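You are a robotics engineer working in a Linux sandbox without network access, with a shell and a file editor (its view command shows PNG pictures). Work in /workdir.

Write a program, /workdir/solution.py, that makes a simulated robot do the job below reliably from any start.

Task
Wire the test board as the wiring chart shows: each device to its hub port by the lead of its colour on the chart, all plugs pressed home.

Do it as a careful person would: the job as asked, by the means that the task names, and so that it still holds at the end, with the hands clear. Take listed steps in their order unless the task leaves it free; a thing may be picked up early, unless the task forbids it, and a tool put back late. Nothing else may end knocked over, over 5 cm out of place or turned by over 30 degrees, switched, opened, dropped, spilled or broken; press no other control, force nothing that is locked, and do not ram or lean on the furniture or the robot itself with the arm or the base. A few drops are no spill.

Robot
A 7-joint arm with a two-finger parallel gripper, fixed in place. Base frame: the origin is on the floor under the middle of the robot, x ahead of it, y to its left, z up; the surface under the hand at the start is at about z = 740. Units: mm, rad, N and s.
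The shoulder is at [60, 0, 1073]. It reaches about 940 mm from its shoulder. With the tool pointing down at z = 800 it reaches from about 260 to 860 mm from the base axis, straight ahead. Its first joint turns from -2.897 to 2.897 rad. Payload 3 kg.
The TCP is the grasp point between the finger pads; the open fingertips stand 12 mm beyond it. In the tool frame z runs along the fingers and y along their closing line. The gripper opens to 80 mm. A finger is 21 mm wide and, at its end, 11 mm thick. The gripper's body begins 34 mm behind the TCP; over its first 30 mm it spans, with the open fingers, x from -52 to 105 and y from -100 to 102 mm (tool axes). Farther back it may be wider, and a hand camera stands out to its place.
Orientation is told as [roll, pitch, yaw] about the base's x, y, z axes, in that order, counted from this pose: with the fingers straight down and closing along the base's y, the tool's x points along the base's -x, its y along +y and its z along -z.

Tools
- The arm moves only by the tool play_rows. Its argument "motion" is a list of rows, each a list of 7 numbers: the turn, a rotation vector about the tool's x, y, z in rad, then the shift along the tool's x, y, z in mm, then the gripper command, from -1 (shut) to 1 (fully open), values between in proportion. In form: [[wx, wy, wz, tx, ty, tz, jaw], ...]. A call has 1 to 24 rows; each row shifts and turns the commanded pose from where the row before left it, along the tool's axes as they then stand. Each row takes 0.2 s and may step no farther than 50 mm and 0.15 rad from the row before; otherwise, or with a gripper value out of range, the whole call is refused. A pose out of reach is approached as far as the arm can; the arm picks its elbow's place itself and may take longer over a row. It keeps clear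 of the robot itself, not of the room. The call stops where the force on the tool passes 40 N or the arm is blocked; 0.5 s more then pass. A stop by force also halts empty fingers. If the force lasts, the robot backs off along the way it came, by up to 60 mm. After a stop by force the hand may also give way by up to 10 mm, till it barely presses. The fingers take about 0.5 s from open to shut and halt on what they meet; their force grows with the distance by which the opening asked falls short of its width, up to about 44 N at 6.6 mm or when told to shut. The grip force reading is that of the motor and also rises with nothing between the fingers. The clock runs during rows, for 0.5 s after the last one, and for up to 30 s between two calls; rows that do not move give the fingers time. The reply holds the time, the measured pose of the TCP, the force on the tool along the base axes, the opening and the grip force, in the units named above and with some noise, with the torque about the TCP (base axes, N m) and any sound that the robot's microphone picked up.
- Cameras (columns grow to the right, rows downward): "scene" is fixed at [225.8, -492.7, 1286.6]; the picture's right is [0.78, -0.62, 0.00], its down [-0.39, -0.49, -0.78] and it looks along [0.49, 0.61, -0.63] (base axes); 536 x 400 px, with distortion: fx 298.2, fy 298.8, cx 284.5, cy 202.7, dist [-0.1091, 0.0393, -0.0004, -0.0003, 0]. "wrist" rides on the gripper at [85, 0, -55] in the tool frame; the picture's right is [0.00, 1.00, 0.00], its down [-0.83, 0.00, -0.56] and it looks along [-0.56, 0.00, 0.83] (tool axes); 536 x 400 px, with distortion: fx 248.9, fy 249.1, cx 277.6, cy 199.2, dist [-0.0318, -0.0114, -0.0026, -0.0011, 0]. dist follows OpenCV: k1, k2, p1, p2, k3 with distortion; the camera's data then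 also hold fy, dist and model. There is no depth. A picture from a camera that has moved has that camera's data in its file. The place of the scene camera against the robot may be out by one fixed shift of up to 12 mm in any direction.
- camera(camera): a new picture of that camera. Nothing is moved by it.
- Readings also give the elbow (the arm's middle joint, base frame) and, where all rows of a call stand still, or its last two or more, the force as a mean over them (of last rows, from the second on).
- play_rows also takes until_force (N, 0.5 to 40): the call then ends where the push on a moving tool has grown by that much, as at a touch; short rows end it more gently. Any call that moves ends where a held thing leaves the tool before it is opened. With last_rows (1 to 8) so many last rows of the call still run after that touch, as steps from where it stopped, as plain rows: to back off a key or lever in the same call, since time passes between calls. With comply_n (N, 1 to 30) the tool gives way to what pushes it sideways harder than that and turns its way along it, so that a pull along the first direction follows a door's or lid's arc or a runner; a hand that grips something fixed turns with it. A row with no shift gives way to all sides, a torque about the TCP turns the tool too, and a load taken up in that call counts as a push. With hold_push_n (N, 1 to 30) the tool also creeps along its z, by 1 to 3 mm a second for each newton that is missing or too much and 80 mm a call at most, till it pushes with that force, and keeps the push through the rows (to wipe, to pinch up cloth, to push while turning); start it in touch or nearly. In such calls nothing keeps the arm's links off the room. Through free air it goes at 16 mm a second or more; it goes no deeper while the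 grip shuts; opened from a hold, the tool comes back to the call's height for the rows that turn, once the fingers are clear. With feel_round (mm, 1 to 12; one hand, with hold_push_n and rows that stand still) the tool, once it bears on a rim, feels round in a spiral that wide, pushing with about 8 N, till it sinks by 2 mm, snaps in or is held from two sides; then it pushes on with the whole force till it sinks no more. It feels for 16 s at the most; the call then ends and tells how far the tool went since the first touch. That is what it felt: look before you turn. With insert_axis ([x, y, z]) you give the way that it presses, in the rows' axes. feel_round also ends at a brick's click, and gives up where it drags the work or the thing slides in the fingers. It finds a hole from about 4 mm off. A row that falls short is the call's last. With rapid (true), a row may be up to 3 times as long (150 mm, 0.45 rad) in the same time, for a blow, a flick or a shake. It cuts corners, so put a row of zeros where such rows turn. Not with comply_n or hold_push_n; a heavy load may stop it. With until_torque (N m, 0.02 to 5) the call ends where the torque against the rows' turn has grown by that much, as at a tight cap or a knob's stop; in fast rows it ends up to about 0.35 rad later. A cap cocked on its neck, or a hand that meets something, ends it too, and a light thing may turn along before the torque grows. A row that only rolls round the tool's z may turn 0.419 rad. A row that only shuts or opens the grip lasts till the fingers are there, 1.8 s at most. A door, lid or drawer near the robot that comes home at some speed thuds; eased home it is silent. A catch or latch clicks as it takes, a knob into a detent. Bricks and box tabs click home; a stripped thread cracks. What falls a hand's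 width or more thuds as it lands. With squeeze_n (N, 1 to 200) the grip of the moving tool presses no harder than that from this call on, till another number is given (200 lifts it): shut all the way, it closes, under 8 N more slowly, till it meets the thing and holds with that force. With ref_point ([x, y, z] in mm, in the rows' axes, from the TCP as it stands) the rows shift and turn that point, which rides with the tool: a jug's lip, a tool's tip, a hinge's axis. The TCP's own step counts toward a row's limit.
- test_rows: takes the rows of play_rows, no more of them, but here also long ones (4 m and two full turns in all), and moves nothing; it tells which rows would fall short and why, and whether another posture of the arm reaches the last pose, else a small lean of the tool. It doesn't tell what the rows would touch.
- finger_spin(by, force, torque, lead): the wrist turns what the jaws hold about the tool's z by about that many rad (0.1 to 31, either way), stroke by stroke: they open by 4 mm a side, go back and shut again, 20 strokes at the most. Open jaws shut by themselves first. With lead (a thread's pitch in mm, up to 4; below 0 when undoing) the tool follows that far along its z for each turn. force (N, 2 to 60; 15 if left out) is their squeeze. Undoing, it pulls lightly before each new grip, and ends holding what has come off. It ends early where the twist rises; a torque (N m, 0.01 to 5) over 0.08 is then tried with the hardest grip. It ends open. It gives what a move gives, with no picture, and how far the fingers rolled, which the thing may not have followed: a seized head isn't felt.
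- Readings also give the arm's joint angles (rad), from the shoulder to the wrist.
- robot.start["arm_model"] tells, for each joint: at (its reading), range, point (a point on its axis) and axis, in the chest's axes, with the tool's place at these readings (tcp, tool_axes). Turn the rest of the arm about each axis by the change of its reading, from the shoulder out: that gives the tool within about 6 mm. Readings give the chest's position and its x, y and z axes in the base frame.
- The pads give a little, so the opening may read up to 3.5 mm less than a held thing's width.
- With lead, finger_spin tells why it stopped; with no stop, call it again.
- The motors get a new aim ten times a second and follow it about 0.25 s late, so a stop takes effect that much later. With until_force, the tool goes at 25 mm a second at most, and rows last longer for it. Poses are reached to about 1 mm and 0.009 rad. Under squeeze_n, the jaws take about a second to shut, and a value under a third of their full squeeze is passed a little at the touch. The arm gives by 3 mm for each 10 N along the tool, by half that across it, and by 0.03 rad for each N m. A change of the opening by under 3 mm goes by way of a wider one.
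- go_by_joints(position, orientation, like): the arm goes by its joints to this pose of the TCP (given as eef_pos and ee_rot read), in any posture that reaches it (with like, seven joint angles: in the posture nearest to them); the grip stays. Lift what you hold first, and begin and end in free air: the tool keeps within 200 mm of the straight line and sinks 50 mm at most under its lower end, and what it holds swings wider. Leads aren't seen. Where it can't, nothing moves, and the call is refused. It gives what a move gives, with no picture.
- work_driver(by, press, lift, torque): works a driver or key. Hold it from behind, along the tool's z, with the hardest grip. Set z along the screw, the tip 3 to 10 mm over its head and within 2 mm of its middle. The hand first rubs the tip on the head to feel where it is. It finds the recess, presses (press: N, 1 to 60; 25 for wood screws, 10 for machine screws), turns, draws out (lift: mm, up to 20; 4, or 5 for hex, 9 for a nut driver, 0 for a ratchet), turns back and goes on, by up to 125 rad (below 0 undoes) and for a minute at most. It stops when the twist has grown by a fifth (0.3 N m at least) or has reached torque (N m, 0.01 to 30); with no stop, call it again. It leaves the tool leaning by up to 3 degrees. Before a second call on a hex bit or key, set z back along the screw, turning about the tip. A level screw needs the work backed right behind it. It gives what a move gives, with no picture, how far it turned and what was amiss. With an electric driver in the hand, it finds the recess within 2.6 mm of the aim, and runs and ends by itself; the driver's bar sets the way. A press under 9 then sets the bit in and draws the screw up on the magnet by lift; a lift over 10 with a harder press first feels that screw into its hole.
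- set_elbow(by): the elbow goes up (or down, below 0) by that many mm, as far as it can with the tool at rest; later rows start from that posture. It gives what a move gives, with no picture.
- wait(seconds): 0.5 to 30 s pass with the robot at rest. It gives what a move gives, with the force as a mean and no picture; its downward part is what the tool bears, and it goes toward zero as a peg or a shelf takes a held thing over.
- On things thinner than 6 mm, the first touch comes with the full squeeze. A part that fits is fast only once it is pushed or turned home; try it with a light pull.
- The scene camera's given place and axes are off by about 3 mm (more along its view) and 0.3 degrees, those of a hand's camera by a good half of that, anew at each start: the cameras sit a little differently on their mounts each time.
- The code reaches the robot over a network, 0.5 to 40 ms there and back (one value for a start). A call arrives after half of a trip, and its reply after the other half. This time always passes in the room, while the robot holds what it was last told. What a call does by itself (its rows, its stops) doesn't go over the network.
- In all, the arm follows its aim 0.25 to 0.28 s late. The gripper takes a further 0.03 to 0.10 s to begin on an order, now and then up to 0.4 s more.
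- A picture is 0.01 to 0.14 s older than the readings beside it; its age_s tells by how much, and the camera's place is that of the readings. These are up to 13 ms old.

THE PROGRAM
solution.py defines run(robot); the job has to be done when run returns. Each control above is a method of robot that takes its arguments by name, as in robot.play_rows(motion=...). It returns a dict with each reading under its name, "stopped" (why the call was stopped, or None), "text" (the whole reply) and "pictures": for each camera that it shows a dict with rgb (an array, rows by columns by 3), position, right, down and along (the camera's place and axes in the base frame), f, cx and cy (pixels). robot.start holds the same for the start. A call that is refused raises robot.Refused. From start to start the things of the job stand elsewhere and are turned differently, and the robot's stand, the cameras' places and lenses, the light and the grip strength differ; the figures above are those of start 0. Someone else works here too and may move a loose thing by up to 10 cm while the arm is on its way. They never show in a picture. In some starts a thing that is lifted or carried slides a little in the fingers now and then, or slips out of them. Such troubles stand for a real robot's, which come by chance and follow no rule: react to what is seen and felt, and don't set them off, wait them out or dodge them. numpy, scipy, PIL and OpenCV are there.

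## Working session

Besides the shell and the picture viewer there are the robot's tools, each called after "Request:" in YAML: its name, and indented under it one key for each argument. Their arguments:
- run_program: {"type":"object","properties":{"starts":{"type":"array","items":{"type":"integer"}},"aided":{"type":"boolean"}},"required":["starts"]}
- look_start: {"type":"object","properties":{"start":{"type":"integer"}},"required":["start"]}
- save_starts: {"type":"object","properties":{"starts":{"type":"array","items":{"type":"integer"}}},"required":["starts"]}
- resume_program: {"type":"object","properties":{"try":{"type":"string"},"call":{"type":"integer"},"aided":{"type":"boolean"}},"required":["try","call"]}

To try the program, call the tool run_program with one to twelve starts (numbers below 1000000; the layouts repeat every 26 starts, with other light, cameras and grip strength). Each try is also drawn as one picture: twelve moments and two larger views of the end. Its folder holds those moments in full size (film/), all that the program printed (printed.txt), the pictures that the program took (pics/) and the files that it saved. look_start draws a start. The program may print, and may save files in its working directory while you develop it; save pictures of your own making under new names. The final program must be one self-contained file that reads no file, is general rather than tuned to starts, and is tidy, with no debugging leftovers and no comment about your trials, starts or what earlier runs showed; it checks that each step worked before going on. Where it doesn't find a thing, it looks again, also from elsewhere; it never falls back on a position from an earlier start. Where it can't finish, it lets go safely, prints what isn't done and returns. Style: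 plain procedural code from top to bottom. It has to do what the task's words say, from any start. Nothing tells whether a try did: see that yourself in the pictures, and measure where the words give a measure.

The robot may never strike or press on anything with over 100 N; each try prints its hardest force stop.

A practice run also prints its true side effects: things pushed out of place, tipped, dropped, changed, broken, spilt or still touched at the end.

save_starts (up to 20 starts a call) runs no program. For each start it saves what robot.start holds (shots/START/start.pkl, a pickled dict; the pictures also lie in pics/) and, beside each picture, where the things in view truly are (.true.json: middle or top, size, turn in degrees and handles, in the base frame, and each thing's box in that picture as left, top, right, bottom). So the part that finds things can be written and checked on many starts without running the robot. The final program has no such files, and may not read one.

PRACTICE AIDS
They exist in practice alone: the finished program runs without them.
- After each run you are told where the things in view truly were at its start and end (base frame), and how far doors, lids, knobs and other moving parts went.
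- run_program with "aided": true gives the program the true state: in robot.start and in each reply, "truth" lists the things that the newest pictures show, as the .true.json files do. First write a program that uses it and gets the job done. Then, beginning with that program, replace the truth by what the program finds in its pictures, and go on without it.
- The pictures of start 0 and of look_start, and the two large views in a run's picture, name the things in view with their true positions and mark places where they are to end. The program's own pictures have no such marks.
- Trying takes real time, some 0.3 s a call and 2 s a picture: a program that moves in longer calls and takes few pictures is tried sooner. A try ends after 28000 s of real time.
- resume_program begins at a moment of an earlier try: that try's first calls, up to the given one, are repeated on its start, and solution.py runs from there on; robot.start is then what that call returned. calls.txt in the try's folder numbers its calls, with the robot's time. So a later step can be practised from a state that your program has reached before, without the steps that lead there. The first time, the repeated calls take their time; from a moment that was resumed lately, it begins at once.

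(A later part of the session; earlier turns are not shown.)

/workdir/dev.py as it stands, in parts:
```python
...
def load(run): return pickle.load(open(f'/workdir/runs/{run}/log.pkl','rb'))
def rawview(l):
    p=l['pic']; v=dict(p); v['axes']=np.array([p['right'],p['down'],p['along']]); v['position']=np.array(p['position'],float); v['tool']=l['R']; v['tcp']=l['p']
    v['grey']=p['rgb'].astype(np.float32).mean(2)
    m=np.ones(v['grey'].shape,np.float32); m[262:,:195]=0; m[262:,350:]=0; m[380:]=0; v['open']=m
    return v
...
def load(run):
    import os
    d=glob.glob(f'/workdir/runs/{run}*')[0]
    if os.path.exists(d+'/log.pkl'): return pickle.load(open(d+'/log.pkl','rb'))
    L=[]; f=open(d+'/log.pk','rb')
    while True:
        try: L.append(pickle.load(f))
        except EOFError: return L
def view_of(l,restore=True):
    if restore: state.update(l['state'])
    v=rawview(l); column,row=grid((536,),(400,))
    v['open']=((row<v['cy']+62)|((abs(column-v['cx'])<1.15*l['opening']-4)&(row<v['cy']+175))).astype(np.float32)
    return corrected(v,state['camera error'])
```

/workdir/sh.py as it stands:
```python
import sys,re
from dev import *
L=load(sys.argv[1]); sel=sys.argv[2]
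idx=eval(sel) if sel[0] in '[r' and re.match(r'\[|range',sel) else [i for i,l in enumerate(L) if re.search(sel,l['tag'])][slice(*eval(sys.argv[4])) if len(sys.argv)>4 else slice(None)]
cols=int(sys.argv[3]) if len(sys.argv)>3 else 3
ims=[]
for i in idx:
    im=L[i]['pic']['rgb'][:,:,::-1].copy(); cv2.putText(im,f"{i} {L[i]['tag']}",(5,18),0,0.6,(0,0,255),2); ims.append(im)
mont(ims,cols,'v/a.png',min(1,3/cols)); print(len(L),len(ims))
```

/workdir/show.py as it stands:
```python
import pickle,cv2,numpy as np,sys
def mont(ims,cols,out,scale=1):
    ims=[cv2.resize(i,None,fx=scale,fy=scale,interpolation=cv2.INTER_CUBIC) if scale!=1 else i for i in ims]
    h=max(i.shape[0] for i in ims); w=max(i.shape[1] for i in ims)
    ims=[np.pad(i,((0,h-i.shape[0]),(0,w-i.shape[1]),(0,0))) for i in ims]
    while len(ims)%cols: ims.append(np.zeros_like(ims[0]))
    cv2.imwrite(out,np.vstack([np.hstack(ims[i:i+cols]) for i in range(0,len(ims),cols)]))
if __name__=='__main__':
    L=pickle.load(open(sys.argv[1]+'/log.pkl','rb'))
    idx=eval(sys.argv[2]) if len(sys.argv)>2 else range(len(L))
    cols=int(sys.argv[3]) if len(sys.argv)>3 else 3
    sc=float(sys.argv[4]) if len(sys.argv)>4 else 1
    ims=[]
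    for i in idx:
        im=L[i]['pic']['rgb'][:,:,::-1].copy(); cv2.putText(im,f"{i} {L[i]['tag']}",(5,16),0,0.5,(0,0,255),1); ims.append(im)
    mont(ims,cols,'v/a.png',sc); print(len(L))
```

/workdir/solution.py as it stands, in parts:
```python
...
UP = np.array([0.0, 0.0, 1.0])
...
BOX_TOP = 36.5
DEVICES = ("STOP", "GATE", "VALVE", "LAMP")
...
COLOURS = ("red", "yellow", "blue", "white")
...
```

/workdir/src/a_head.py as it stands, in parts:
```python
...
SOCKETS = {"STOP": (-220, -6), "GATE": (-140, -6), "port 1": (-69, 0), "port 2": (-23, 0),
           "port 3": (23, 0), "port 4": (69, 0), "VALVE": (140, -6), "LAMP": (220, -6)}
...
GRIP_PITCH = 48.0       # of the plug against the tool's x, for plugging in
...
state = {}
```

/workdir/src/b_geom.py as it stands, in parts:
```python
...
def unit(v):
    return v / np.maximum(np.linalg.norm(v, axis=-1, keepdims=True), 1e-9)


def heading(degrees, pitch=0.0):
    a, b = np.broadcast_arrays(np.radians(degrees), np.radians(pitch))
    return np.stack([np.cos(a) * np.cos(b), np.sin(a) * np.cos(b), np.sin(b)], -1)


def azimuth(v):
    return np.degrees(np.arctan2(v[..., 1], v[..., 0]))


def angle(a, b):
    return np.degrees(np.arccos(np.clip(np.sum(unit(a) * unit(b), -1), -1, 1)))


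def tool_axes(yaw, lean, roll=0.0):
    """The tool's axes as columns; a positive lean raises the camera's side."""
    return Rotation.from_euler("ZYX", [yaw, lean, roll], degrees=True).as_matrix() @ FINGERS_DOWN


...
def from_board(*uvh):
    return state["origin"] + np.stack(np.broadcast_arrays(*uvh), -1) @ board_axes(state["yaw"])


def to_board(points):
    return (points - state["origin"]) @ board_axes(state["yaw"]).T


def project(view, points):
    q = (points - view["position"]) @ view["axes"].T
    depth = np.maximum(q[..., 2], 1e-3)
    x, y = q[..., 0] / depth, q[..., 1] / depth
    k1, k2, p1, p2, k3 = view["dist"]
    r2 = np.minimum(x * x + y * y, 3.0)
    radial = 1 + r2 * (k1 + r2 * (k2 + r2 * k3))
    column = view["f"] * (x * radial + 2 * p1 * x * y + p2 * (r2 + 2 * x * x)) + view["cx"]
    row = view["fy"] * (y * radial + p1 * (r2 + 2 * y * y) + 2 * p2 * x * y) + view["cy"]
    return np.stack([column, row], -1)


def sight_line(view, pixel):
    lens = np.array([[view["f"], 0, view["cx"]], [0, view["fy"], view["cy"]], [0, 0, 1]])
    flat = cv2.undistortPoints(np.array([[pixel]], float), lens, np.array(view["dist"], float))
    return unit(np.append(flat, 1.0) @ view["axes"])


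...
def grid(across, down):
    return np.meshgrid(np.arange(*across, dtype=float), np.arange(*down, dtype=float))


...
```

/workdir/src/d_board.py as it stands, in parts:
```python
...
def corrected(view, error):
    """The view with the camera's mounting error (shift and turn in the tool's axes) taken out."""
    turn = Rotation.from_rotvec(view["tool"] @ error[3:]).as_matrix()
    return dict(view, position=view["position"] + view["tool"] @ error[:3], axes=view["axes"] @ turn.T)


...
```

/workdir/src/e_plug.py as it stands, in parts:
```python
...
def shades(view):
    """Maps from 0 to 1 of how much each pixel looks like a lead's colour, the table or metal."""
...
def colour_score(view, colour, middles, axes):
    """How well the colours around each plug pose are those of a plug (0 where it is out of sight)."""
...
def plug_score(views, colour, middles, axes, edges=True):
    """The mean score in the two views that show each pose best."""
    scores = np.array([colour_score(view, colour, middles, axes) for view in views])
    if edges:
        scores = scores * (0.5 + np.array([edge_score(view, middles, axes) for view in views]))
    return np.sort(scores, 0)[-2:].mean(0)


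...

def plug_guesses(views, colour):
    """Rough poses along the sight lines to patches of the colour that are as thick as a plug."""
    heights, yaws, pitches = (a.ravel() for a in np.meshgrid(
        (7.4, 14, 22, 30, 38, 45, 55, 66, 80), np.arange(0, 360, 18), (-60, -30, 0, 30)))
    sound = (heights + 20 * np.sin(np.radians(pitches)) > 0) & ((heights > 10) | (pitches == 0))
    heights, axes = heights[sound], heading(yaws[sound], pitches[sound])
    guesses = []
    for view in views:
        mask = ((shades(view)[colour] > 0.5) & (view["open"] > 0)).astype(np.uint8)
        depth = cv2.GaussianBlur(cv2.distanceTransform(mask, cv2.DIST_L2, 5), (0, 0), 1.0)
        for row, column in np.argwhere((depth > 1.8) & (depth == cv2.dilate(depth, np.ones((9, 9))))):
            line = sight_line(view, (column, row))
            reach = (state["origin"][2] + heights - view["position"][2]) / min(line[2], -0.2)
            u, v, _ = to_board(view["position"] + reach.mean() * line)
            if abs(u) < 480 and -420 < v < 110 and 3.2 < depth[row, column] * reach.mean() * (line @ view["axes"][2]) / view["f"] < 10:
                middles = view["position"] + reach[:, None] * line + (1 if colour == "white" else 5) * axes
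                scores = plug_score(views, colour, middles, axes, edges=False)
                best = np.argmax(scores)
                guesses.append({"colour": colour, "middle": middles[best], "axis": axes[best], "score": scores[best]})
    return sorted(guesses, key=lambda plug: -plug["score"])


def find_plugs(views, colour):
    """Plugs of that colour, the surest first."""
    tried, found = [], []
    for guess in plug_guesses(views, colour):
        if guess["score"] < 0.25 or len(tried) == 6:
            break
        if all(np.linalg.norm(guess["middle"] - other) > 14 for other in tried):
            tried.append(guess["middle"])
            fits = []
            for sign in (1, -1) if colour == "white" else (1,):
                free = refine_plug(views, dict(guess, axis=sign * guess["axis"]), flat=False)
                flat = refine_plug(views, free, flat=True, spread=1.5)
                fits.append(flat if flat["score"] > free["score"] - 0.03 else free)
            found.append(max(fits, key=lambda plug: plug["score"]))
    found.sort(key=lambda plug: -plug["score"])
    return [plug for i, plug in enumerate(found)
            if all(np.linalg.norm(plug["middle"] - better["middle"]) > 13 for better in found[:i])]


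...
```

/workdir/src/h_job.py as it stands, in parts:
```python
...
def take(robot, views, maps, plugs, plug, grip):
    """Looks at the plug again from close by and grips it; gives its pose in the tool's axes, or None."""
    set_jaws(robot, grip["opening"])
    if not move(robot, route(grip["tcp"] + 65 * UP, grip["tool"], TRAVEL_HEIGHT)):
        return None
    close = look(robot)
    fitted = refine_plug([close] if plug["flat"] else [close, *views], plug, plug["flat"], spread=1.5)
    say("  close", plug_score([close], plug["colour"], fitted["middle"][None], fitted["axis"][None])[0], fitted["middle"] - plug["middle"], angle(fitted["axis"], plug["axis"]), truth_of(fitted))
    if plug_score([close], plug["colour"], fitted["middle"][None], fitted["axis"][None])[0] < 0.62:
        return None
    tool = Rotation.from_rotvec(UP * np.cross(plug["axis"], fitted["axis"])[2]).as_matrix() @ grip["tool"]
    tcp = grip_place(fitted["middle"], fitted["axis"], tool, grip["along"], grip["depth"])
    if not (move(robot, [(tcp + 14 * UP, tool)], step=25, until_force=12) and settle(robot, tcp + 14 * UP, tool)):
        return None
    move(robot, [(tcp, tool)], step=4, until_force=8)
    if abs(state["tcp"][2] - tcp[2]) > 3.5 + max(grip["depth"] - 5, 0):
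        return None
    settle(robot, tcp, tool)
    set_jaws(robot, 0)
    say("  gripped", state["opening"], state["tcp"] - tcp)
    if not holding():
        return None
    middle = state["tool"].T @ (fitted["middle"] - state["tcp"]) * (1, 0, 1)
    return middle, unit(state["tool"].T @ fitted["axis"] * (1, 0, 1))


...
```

View /workdir/v/a.png

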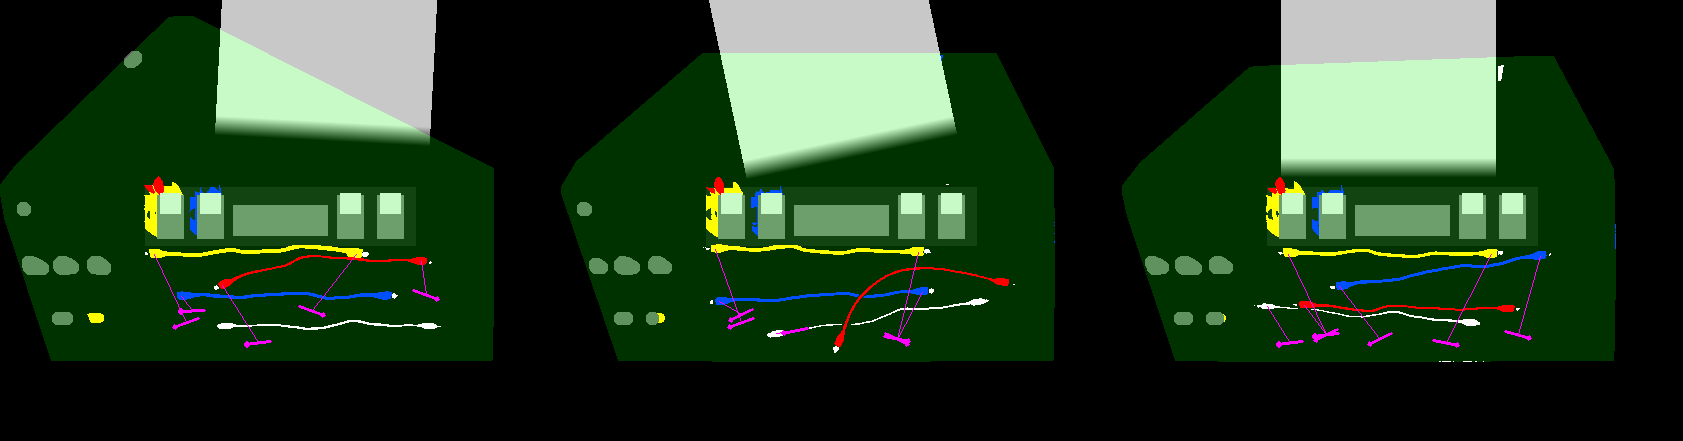

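```bash
cd /workdir && cat > t_acc.py <<'E'
from dev import *
L=load('012_start13'); state.update(L[-1]['state']); V=[corrected(view_of(l,False) if 0 else rawview(l),state['camera error']) for l in L]
def box(u0,u1,v0,v1,h0,h1):
    c=from_board(*np.array(list(itertools.product((u0,u1),(v0,v1),(h0,h1))),float).T)
    return [(c[i],c[j]) for i in range(8) for j in range(i) if bin(i^j).count('1')==1]
def ring(u,v,r,h):
    a=np.radians(np.arange(0,361,20)); p=from_board(u+r*np.cos(a),v+r*np.sin(a),h+0*a); return list(zip(p[:-1],p[1:]))
import sys
M={'STOP':ring(-220,32,16,60)+ring(-220,32,16,55),'GATE':box(-153,-127,24,44,36,60),'VALVE':box(130,156,22,44,36,60),'LAMP':ring(220,32,12,50)+ring(220,32,2,62)}
ims=[]
for name,idx in (('STOP',(4,5,1)),('GATE',(4,5,1)),('VALVE',(3,2,1)),('LAMP',(3,2,1))):
    for i in idx:
        v=V[i]; c=project(v,from_board(SOCKETS[name][0],25,50)); k=6; x0,y0=int(c[0])-33,int(c[1])-33
        im=cv2.warpAffine(v['rgb'][:,:,::-1].copy(),np.array([[k,0,-k*x0],[0,k,-k*y0]],float),(396,396),flags=cv2.INTER_CUBIC)
        for a,b in M[name]: cv2.line(im,tuple(((project(v,a)-(x0,y0))*k).astype(int).tolist()),tuple(((project(v,b)-(x0,y0))*k).astype(int).tolist()),(255,0,255),1)
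        ims.append(im)
mont([ims[3*j+i] for i in range(3) for j in range(4)],4,'v/a.png')
E
python3 t_acc.py
```

```text
(no output)
```

View /workdir/v/a.png

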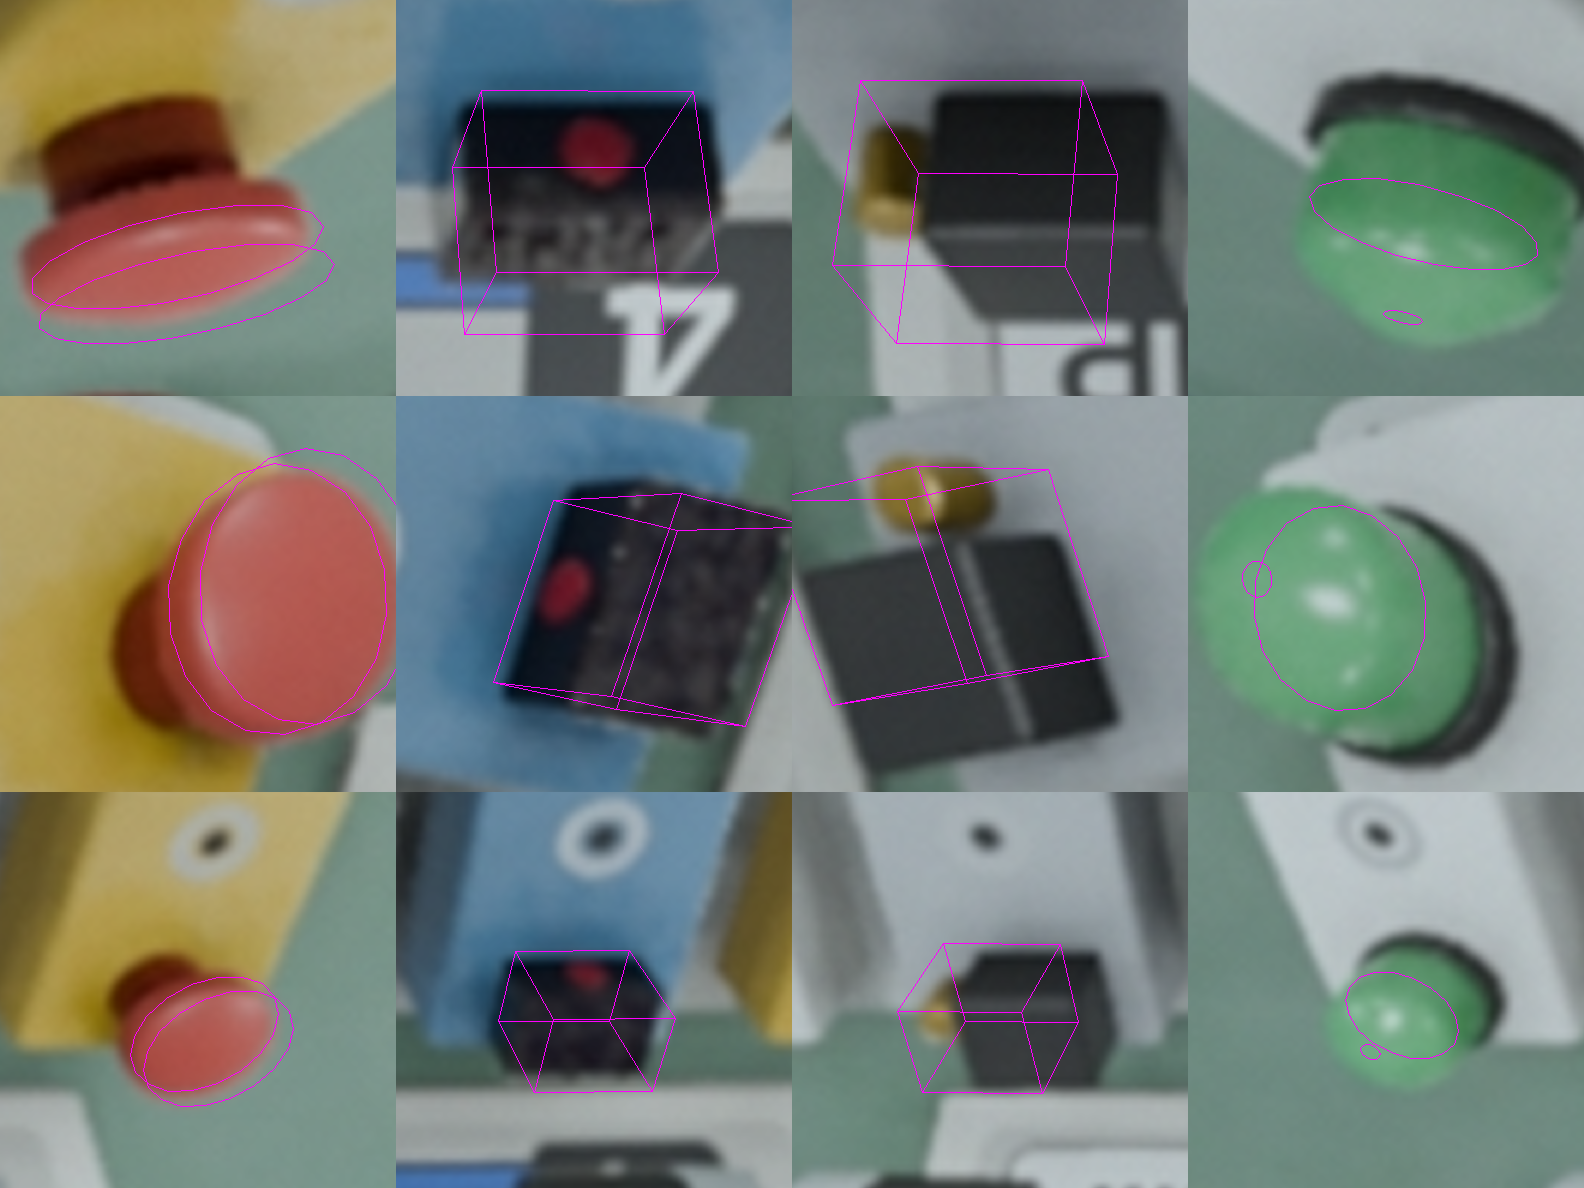

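```bash
cd /workdir && python3 - <<'E'
s=open('src/g_plan.py').read()
s=s.replace('''    for u, _ in map(SOCKETS.get, DEVICES):
        heights[(abs(MAP_U - u) < 28) & (MAP_V > -37) & (MAP_V < 51)] = BOX_TOP
        heights[(abs(MAP_U - u) < 22) & (MAP_V > 12) & (MAP_V < 56)] = 76
''','''    for (u, _), fitting in zip(map(SOCKETS.get, DEVICES), (60, 54, 58, 66)):
        heights[(abs(MAP_U - u) < 28) & (MAP_V > -37) & (MAP_V < 51)] = BOX_TOP
        heights[(abs(MAP_U - u) < 19) & (MAP_V > 15) & (MAP_V < 52)] = fitting
''').replace("np.hypot(MAP_U - u, MAP_V - v) < 10] = 90","np.hypot(MAP_U - u, MAP_V - v) < 8] = 79")
s=s.replace("distance_from(distance_from(~covered) > 11) < 14","distance_from(distance_from(~covered) > 9.5) < 13")
s=s.replace('''    cables = {colour: layers(colour)[-2] * (top & ~bulky & (board < 10)) for colour in COLOURS}
    cables["white"] *= widen(board, 4) == 0
''','''    cables = {colour: layers(colour)[-2] * (top & ~bulky & ((abs(MAP_U) > 300) | (MAP_V < -42))) for colour in COLOURS}
    cables["white"] *= widen(board, 4) == 0
''')
a=s.index('def grip_place'); b=s.index('def plan_spots')
s=s[:a]+'''def grip_places(middle, axis, tools, along, depth):
    """The TCPs with which the fingertips reach that deep past the plug's axis."""
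    inward = unit(tools[..., 2] - (tools[..., 2] @ axis)[..., None] * axis)
    corner = 12 * np.sum(tools[..., 2] * inward, -1) + 10.5 * abs(np.sum(tools[..., 0] * inward, -1))
    return middle + np.multiply.outer(along, axis) + (depth - corner)[..., None] * inward


def in_wrist_range(tcp, yaw):
    return (yaw - azimuth(tcp) + 108) % 360 < 300


def plan_grips(maps, plugs, plug):
    """Ways to take the plug, cheapest first. A slanted grip serves to plug it in, any other only to lay it elsewhere."""
    soft, near, far = clutter(maps, plugs, plug), maps["solid"], widen(maps["solid"], 8)
    axis, dip = plug["axis"], 90 - angle(plug["axis"], -UP)
    slanted = [(180, min(GRIP_PITCH - less - dip, 52), roll, -4.5, 6.7) for less in (0, 4) for roll in (0, -2, 2)]
    plain = itertools.product((0, 180), (0, 18, 32, -12), (0, -7, 7, -13, 13, -19, 19, -30, 30), (-3, 7, -9),
                              (6.7, 5, 3.5, 2, 0.7))
    flip, lean, roll, along, depth = np.array(slanted + list(plain), float).T
    direct = (np.arange(len(flip)) < len(slanted)) & (abs(lean + dip - GRIP_PITCH) < 6)
    yaw = azimuth(axis) + flip
    tools = Rotation.from_rotvec(np.radians(roll)[:, None] * axis).as_matrix() @ tool_axes(yaw, lean)
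    tcps = grip_places(plug["middle"], axis, tools, along, depth)
    base = (np.where(direct, 0, 40) + abs(lean - direct * lean[0]) / 4 + abs(roll) / 3 + abs(along + 3) / 2
            + 5 * (6.7 - depth) + abs((yaw - azimuth(tcps) + 135) % 360 - 180) / 30)
    grips = []
    for opening in (32, 21):
        fingers, body = hand_points(opening)
        free = ((headroom(near, tcps, tools, fingers) > -0.3) & (headroom(far, tcps, tools, body) > 2)
                & in_wrist_range(tcps, yaw))
        snag = np.minimum(headroom(soft, tcps, tools, np.vstack([fingers, body])), 0)
        grips += [{"cost": base[i] - 12 * snag[i] + (32 - opening) / 3, "tcp": tcps[i], "tool": tools[i], "opening": opening,
                   "along": along[i], "depth": depth[i], "direct": direct[i]} for i in np.flatnonzero(free)]
    return sorted(grips, key=lambda grip: grip["cost"])


'''+s[b:]
s=s.replace("grip_place(np.zeros(3)","grip_places(np.zeros(3)")
s=s.replace('''               for y in (9, opening / 2, opening / 2 + 5.5, opening / 2 + 11)]
    body = [(x, side * (opening / 2 + y), z) for x in (-11, 11) for side in (-1, 1) for y, z in ((15, -12), (24, -25))]
    body += [''','''               for y in (9, opening / 2, opening / 2 + 5.5, opening / 2 + 11)]
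    fingers += [(x, side * (opening / 2 + y), z) for x in (-11, 11) for side in (-1, 1)
                for y, z in ((16, -10), (20, -17), (25, -25), (30, -33))]
    body = [''')
open('src/g_plan.py','w').write(s)
s=open('src/h_job.py').read()
s=s.replace("grip_place(","grip_places(")
open('src/h_job.py','w').write(s)
s=open('src/b_geom.py').read()
s=s.replace('''Rotation.from_euler("ZYX", [yaw, lean, roll], degrees=True)''','''Rotation.from_euler("ZYX", np.stack(np.broadcast_arrays(yaw, lean, roll), -1), degrees=True)''')
s=s.replace('''    q = (points - view["position"]) @ view["axes"].T
    depth = np.maximum(q[..., 2], 1e-3)
    x, y = q[..., 0] / depth, q[..., 1] / depth
''','''    x, y, depth = np.tensordot(view["axes"], points - view["position"], (1, -1))
    depth = np.maximum(depth, 1e-3)
    x, y = x / depth, y / depth
''')
open('src/b_geom.py','w').write(s)
s=open('src/e_plug.py').read()
a=s.index('def plug_guesses'); b=s.index('def find_plugs')
s=s[:a]+'''def plug_guesses(views, colour):
    """Rough poses along the sight lines to patches of the colour that are as thick as a plug."""
    heights = np.array([7.4, 14, 22, 30, 38, 45, 55, 66, 80])
    axes = heading(*grid((0, 360, 18), (-60, 31, 30))).reshape(-1, 3)
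    ahead = 1 if colour == "white" else 5
    guesses = []
    for view in views:
        mask = ((shades(view)[colour] > 0.5) & (view["open"] > 0)).astype(np.uint8)
        depth = cv2.GaussianBlur(cv2.distanceTransform(mask, cv2.DIST_L2, 5), (0, 0), 1.0)
        for row, column in np.argwhere((depth > 1.8) & (depth == cv2.dilate(depth, np.ones((9, 9))))):
            line = sight_line(view, (column, row))
            reach = (state["origin"][2] + heights - view["position"][2]) / min(line[2], -0.2)
            places = view["position"] + reach[:, None] * line
            u, v, _ = to_board(places[2])
            radius = depth[row, column] * reach[2] * (line @ view["axes"][2]) / view["f"]
            if abs(u) < 480 and -420 < v < 110 and 3.2 < radius < 10:
                alone = colour_score(view, colour, places[2] + ahead * axes, axes)
                if alone.max() > 0.55:
                    likely = np.tile(axes[np.argsort(-alone)[:16]], (len(places), 1))
                    middles = np.repeat(places, 16, 0) + ahead * likely
                    scores = plug_score(views, colour, middles, likely, edges=False)
                    best = np.argmax(scores)
                    guesses.append({"colour": colour, "middle": middles[best], "axis": likely[best], "score": scores[best]})
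    return sorted(guesses, key=lambda plug: -plug["score"])


'''+s[b:]
s=s.replace('guess["score"] < 0.25 or len(tried) == 6','guess["score"] < 0.5 or len(tried) == 5')
open('src/e_plug.py','w').write(s)
E
OMP_NUM_THREADS=1 python3 t_plan.py 2>&1 | sed 's/np.True_/T/g;s/np.False_/F/g;s/np.float64//g' | grep -E "yellow|times|012"; cat > mk.sh <<'E'
cat src/*.py hook.py > solution.py; python3 -c "import ast;ast.parse(open('solution.py').read())"
E
sh mk.sh
```

```text
012_start6 {}
yellow [154. -67.   7.] 0.97 [(69, F, 21, (3.5)), (72, F, 21, (3.5))] [([64.0, -180.0, 7.0], -19)]
yellow [-252.  -68.    7.] 0.95 [(59, F, 32, (3.5)), (62, F, 32, (3.5))] [([-188.0, -204.0, 7.0], 201)]
times 6.903228282928467 0.4885087013244629 6.584024429321289
012_start7 {('r', 'b'): 1.0, ('r', 'w'): 0.7}
yellow [156. -63.   7.] 0.98 [(63, F, 21, (3.5)), (66, F, 21, (3.5))] [([112.0, -236.0, 7.0], -26)]
yellow [-251.  -56.    7.] 0.9 [(84, F, 21, (2.0)), (91, F, 21, (0.7))] [([-200.0, -204.0, 7.0], 201)]
times 4.782535791397095 0.4724125862121582 6.169610500335693
012_start13 {('r', 'w'): 0.48}
yellow [-227.  -66.    7.] 0.97 [(59, F, 32, (3.5)), (62, F, 32, (3.5))] [([-152.0, -228.0, 7.0], 205)]
yellow [179. -67.   7.] 0.92 [(72, F, 21, (3.5)), (76, F, 21, (2.0))] [([88.0, -244.0, 7.0], -9)]
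times 5.042697906494141 0.5648727416992188 7.96662712097168
```

Request:
run_program:
  starts: [3]
  aided: true

```text
start 3: the program ran to its end; ended at 917 s after 652 calls; force stops 0; side effects: none; picture: runs/013_start3/film.png
truly, at the start (base frame, mm): red lead middle [347.0, 492.0, 743.0]; red plug middle [204.0, 637.0, 747.0], turned 45.0 degrees; red plug middle [492.0, 348.0, 747.0], turned 45.0 degrees; yellow lead middle [445.0, 503.0, 743.0]; yellow plug middle [301.0, 647.0, 747.0], turned 45.0 degrees; yellow plug middle [588.0, 358.0, 747.0], turned 45.0 degrees; white lead middle [292.0, 445.0, 743.0]; white plug middle [152.0, 593.0, 747.0], turned 43.0 degrees; white plug middle [432.0, 297.0, 747.0], turned 43.0 degrees; blue lead middle [313.0, 580.0, 743.0]; blue plug middle [176.0, 732.0, 747.0], turned 42.0 degrees; blue plug middle [449.0, 429.0, 747.0], turned 42.0 degrees
truly, at the end (base frame, mm): red lead middle [388.0, 714.0, 893.0]; red plug middle [307.0, 773.0, 792.0], turned 67.0 degrees; red plug middle [451.0, 638.0, 792.0], turned -112.0 degrees; yellow lead middle [435.0, 637.0, 823.0]; yellow plug middle [483.0, 606.0, 792.0], turned 69.0 degrees; yellow plug middle [363.0, 717.0, 792.0], turned -22.0 degrees; white lead middle [316.0, 739.0, 807.0]; white plug middle [173.0, 682.0, 747.0], turned 133.0 degrees; white plug middle [418.0, 671.0, 792.0], turned -112.0 degrees; blue lead middle [536.0, 554.0, 821.0]; blue plug middle [618.0, 462.0, 792.0], turned 113.0 degrees; blue plug middle [516.0, 573.0, 792.0], turned -112.0 degrees; suction cup middle [151.0, 803.0, 753.0], turned 45.0 degrees; buffer sleeve middle [71.0, 742.0, 752.0], turned 45.0 degrees; suction cup middle [107.0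, 848.0, 753.0], turned 45.0 degrees; buffer sleeve middle [28.0, 785.0, 752.0], turned 45.0 degrees
Not done: ['VALVE']
```

```bash
cd /workdir; sed 's/np.True_/T/g;s/np.False_/F/g;s/np.float64//g' runs/013_start3/log.txt | grep -v "^  plug" | cut -c1-170 | sed "s/'stopped in row \([0-9]*\): it sank.*/sank \1/; s/the tool went since the first touch/went/" | head -150
```

```text
SURVEY 32 8 48
TAKE 33 blue [123.9,-149.1,7.4] -> port 4 2 32 6.70 [131.4,48.,0.]
  close 0.99 [0.,0.5,0.] 0.86 err[0.2, 0.7, 0.5] tilt90
  gripped 12.90 [-0.3,0.1,-0.4]
  held [-4.5,-0.1,10.1] 47.74 0.46 true[-3.7, -0.3, 9.7] tilt90 lean48
  held [-3.2,-0.,9.] 46.44 0.59 true[-3.5, -0.1, 9.7] tilt0 lean-42
   # 59 play_rows ['went: [-0.3, -0.4, -6.9]', 'heard: snap', sank 14
  pressed 0.34 [-0.2,-0.5,-9.7]
  SEATED port 4 [1.0, 0.51, 1.0]
SURVEY 73 15 108
TAKE 74 blue [-236.8,-123.5,7.4] -> aside 41 32 6.70 [160.4,0.,0.]
  close 0.96 [0.4,0.3,0.] 0.24 err[0.3, 0.4, 0.5] tilt90
  gripped 12.60 [-0.4,-0.5,0.4]
  lay [-32.,-212.,7.4] -155.47 0.00
SURVEY 102 19 155
TAKE 103 blue [-38.2,-218.8,7.4] -> LAMP 2 32 6.70 [58.9,48.,0.]
  close 1.01 [0.6,0.4,0.] 1.19 err[-0.2, -0.2, 0.5] tilt90
  gripped 12.70 [-0.3,-0.1,0.4]
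  held [-5.5,-0.5,10.2] 47.60 0.51 true[-4.1, -0.2, 9.8] tilt90 lean48
  held [-4.1,-0.2,9.2] 47.29 0.54 true[-4.7, -0.3, 9.5] tilt0 lean-42
   # 125 play_rows ['went: [-0.4, -0.4, -6.7]', 'heard: snap', sank 17
  pressed 0.03 [0.3,-0.4,-10.]
  SEATED LAMP [1.0, 0.47, 1.0]
SURVEY 139 26 211
TAKE 140 white [205.6,-255.,7.4] -> port 1 2 32 6.70 [133.1,48.,0.]
  close 0.96 [-0.1,1.1,0.] 0.56 err[0.1, 0.6, 0.5] tilt90
  gripped 13.00 [-0.2,-0.5,0.8]
  held [-4.4,-0.6,9.9] 45.36 0.49 true[-3.6, -0.5, 9.7] tilt90 lean48
  held [-4.4,-0.5,10.2] 46.67 0.52 true[-3.9, -0.1, 9.7] tilt1 lean-44
   # 165 play_rows ['went: [-0.2, -0.3, -6.9]', 'heard: snap', sank 15
  pressed 0.17 [0.,-0.1,-9.8]
  SEATED port 1 [-0.5, 0.39, 1.0]
SURVEY 179 33 268
TAKE 180 white [-189.7,-249.8,7.4] -> VALVE 3 32 6.70 [44.9,48.,0.]
SURVEY 194 36 294
TAKE 195 white [-189.5,-250.3,7.4] -> VALVE 6 32 6.70 [46.9,48.,3.]
  close 0.95 [1.7,-0.1,0.] 0.23 err[0.6, -0.1, -0.5] tilt86
   # 204 play_rows ["stopped in row 4: the force on the tool changed by as much as was asked; the commanded pose now lies on the row's line, as far along as the tool got"
SURVEY 216 40 327
TAKE 217 white [-189.7,-250.2,7.4] -> VALVE 6 21 6.70 [47.7,48.,-0.]
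  close 0.96 [2.1,0.5,0.] 0.14 err[-0.1, 0.7, -0.5] tilt86
   # 225 play_rows ["stopped in row 4: the force on the tool changed by as much as was asked; the commanded pose now lies on the row's line, as far along as the tool got"
SURVEY 237 44 361
TAKE 238 red [210.6,-175.8,7.4] -> port 2 2 32 6.70 [135.3,48.,0.]
  close 1.02 [0.,-0.3,0.] 0.43 err[-0.3, 0.7, 0.5] tilt90
  gripped 12.90 [0.,0.2,-0.6]
  held [-3.4,-0.3,9.3] 48.72 0.48 true[-3.9, 0.1, 9.6] tilt90 lean48
  held [-2.7,-0.1,8.9] 45.50 0.63 true[-3.7, -0.6, 9.6] tilt1 lean-41
   # 264 play_rows ['went: [-0.3, -0.2, -7.0]', 'heard: snap', sank 15
  pressed -0.02 [0.,-0.3,-10.]
  SEATED port 2 [0.0, 0.54, 1.0]
SURVEY 278 51 418
TAKE 279 red [-191.9,-175.6,7.4] -> STOP 3 32 6.70 [33.5,48.,-0.]
  close 0.74 [-0.1,0.6,0.] 2.29 err[0.9, 0.2, 0.5] tilt90
  gripped 12.70 [0.2,0.6,-0.4]
  held [-3.4,-0.5,9.7] 47.50 0.48 true[-3.2, -0.4, 9.9] tilt90 lean48
  held [-1.9,0.1,8.2] 45.44 0.47 true[-3.4, 0.0, 10.5] tilt1 lean-43
   # 305 play_rows ['went: [-0.3, -0.5, -6.9]', 'heard: snap', sank 17
  pressed 0.20 [-0.,-1.1,-9.8]
  SEATED STOP [1.0, 0.39, 0.99]
SURVEY 319 58 473
TAKE 320 white [-257.1,-66.5,7.4] -> aside 46 32 6.70 [60.3,0.,0.]
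  close 0.75 [1.,-0.5,0.] 0.24 err[-1.0, 0.3, -0.5] tilt85
  gripped 12.80 [0.6,0.3,0.4]
  lay [-248.,-164.,7.4] 222.50 0.00
SURVEY 346 62 511
TAKE 347 white [-248.2,-159.8,7.4] -> aside 42 32 6.70 [44.6,0.,0.]
  close 0.88 [1.4,-0.3,0.] 1.81 err[-0.3, 0.3, 0.5] tilt89
  gripped 12.60 [0.1,0.6,0.1]
  lay [-248.,-164.,7.4] 222.50 0.17
SURVEY 375 66 552
TAKE 376 white [-249.2,-164.1,7.4] -> aside 42 32 6.70 [43.3,0.,0.]
  close 0.92 [1.3,-0.2,0.] 0.73 err[-0.1, -0.0, 0.5] tilt89
  gripped 12.50 [0.6,-0.,-0.1]
  lay [-248.,-164.,7.4] 222.50 0.23
SURVEY 403 70 592
TAKE 404 white [-251.9,-163.9,7.4] -> aside 42 32 6.70 [42.8,0.,0.]
  close 0.95 [1.,-0.6,0.] 0.72 err[-0.1, -0.4, 0.5] tilt89
  gripped 12.70 [0.4,-0.4,-0.4]
  lay [-248.,-164.,7.4] 222.50 -0.17
SURVEY 430 74 630
TAKE 431 white [-250.6,-164.5,7.4] -> aside 42 32 6.70 [41.4,0.,0.]
  close 0.89 [1.1,-0.2,0.] 1.00 err[-0.6, -0.4, 0.5] tilt89
  gripped 12.40 [0.5,-0.8,-0.6]
  lay [-248.,-164.,7.4] 222.50 -0.17
SURVEY 456 78 667
TAKE 461 white [-252.1,-165.9,7.4] -> aside 42 32 6.70 [43.,0.,0.]
  close 0.91 [1.1,-0.3,0.] 1.09 err[0.2, 0.6, 0.5] tilt90
  gripped 12.60 [-0.5,1.,-0.2]
  lay [-248.,-164.,7.4] 222.50 -0.23
SURVEY 489 82 709
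TAKE 495 yellow [-134.9,-100.6,7.4] -> aside 40 32 6.70 [134.8,0.,0.]
  close 0.96 [0.1,0.3,0.] 1.40 err[-0.6, -0.3, 0.5] tilt90
  gripped 12.70 [-0.,0.4,-0.1]
  lay [-80.,-180.,7.4] 192.73 0.11
   # 509 play_rows ["stopped in row 4: the force on the tool changed by as much as was asked; the commanded pose now lies on the row's line, as far along as the tool got"
SURVEY 521 86 749
TAKE 527 yellow [-91.5,-185.1,7.4] -> port 3 4 32 6.70 [-6.,48.,0.]
  close 1.10 [-0.,-0.3,0.] 0.41 err[0.3, -0.4, 0.5] tilt90
  gripped 13.10 [0.9,-0.1,-0.3]
  held [-2.8,-0.2,9.6] 46.62 0.50 true[-3.5, 0.2, 9.3] tilt90 lean48
  held [-2.6,0.1,9.] 45.86 0.56 true[-3.8, 0.7, 9.7] tilt0 lean-42
   # 553 play_rows ['went: [-0.3, -0.3, -6.8]', 'heard: snap', sank 15
  pressed -0.42 [0.4,-1.,-10.4]
  SEATED port 3 [-0.5, 0.49, 1.0]
SURVEY 567 93 805
TAKE 573 yellow [280.,-90.,7.4] -> aside 41 32 6.70 [135.6,0.,0.]
  close 1.03 [0.4,0.4,0.] 0.63 err[-0.3, 0.0, 0.5] tilt90
  gripped 12.80 [-0.8,1.,-0.1]
  lay [196.,-180.,7.4] -46.14 -0.11
SURVEY 599 97 846
TAKE 600 yellow [207.2,-184.6,7.4] -> GATE 1 32 6.70 [116.4,48.,0.]
  close 1.03 [0.1,0.9,0.] 1.77 err[0.1, 1.1, 0.5] tilt90
  gripped 12.90 [0.1,0.5,0.]
  held [-3.8,-0.2,10.6] 48.04 0.48 true[-3.3, 0.3, 10.2] tilt90 lean48
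  held [-2.1,-0.1,8.6] 45.56 0.48 true[-3.9, -0.2, 10.8] tilt1 lean-42
   # 624 play_rows ['went: [-0.7, -1.0, -8.4]', 'heard: snap', sank 16
  pressed -0.29 [-0.1,-0.4,-10.3]
  SEATED GATE [0.25, 0.47, 1.0]
SURVEY 638 104 900
  inspect port 1 [-1.0, 0.42, 1.0]
  inspect VALVE [8.25, 0.34, 0.21]
  inspect port 2 [1.0, 0.52, 1.0]
  inspect STOP [0.75, 0.53, 1.0]
  inspect port 3 [-1.0, 0.49, 1.0]
  inspect GATE [-0.25, 0.5, 1.0]
  inspect port 4 [1.25, 0.49, 1.0]
  inspect LAMP [1.25, 0.45, 1.0]
```

```bash
cd /workdir && python3 sh.py 013_start3 "[15,26,32,33,34,37,38,51,62]" 3; grep -v "every row" runs/013_start3/tests.txt | cut -c1-400 | head -8; sed -n '178,196p' runs/013_start3/calls.txt | tr '\n' ';'
```

```text
109 9
#457 would fall short: row 4, 5 (row 4: the arm is stretched; short by 52.0 mm and 0.07 rad; no clear posture reaches the last pose from here; it does with the tool turned by [0.454, -0.087, -0.262] rad about the base axes)
#458 would fall short: row 4, 5 (row 4: the arm is stretched; short by 46.0 mm and 0.07 rad; no clear posture reaches the last pose from here; it does with the tool turned by [0.436, -0.087, -0.262] rad about the base axes)
#459 would fall short: row 4, 5 (row 4: the arm is stretched; short by 52.0 mm and 0.07 rad; no clear posture reaches the last pose from here; it does with the tool turned by [0.454, -0.087, -0.262] rad about the base axes)
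#460 would fall short: row 4, 5 (row 4: the arm is stretched; short by 46.0 mm and 0.07 rad; no clear posture reaches the last pose from here; it does with the tool turned by [0.436, -0.087, -0.262] rad about the base axes)
#490 would fall short: row 4, 5 (row 4: the arm is stretched; short by 75.0 mm and 0.105 rad; no clear posture reaches the last pose from here; it does with the tool turned by [0.436, -0.105, -0.279] rad about the base axes)
#491 would fall short: row 4, 5 (row 4: the arm is stretched; short by 59.0 mm and 0.087 rad; no clear posture reaches the last pose from here; it does with the tool turned by [0.454, -0.087, -0.262] rad about the base axes)
#492 would fall short: row 4, 5 (row 4: the arm is stretched; short by 72.0 mm and 0.105 rad; no clear posture reaches the last pose from here; it does with the tool turned by [0.436, -0.087, -0.279] rad about the base axes)
#493 would fall short: row 4, 5 (row 4: the arm is stretched; short by 83.0 mm and 0.122 rad; no clear posture reaches the last pose from here; it does with the tool turned by [0.436, -0.105, -0.262] rad about the base axes)
178 268.5 s wait;179 268.5 s camera;180 276.9 s test_rows;181 278.5 s play_rows;182 281.8 s play_rows;183 283.1 s play_rows;184 284.3 s play_rows;185 285.6 s play_rows;186 287.9 s play_rows;187 289.0 s wait;188 289.0 s camera;189 290.8 s play_rows;190 291.8 s wait;191 291.8 s camera;192 293.6 s play_rows;193 294.6 s wait;194 294.6 s camera;195 301.5 s test_rows;196 303.0 s play_rows;
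```

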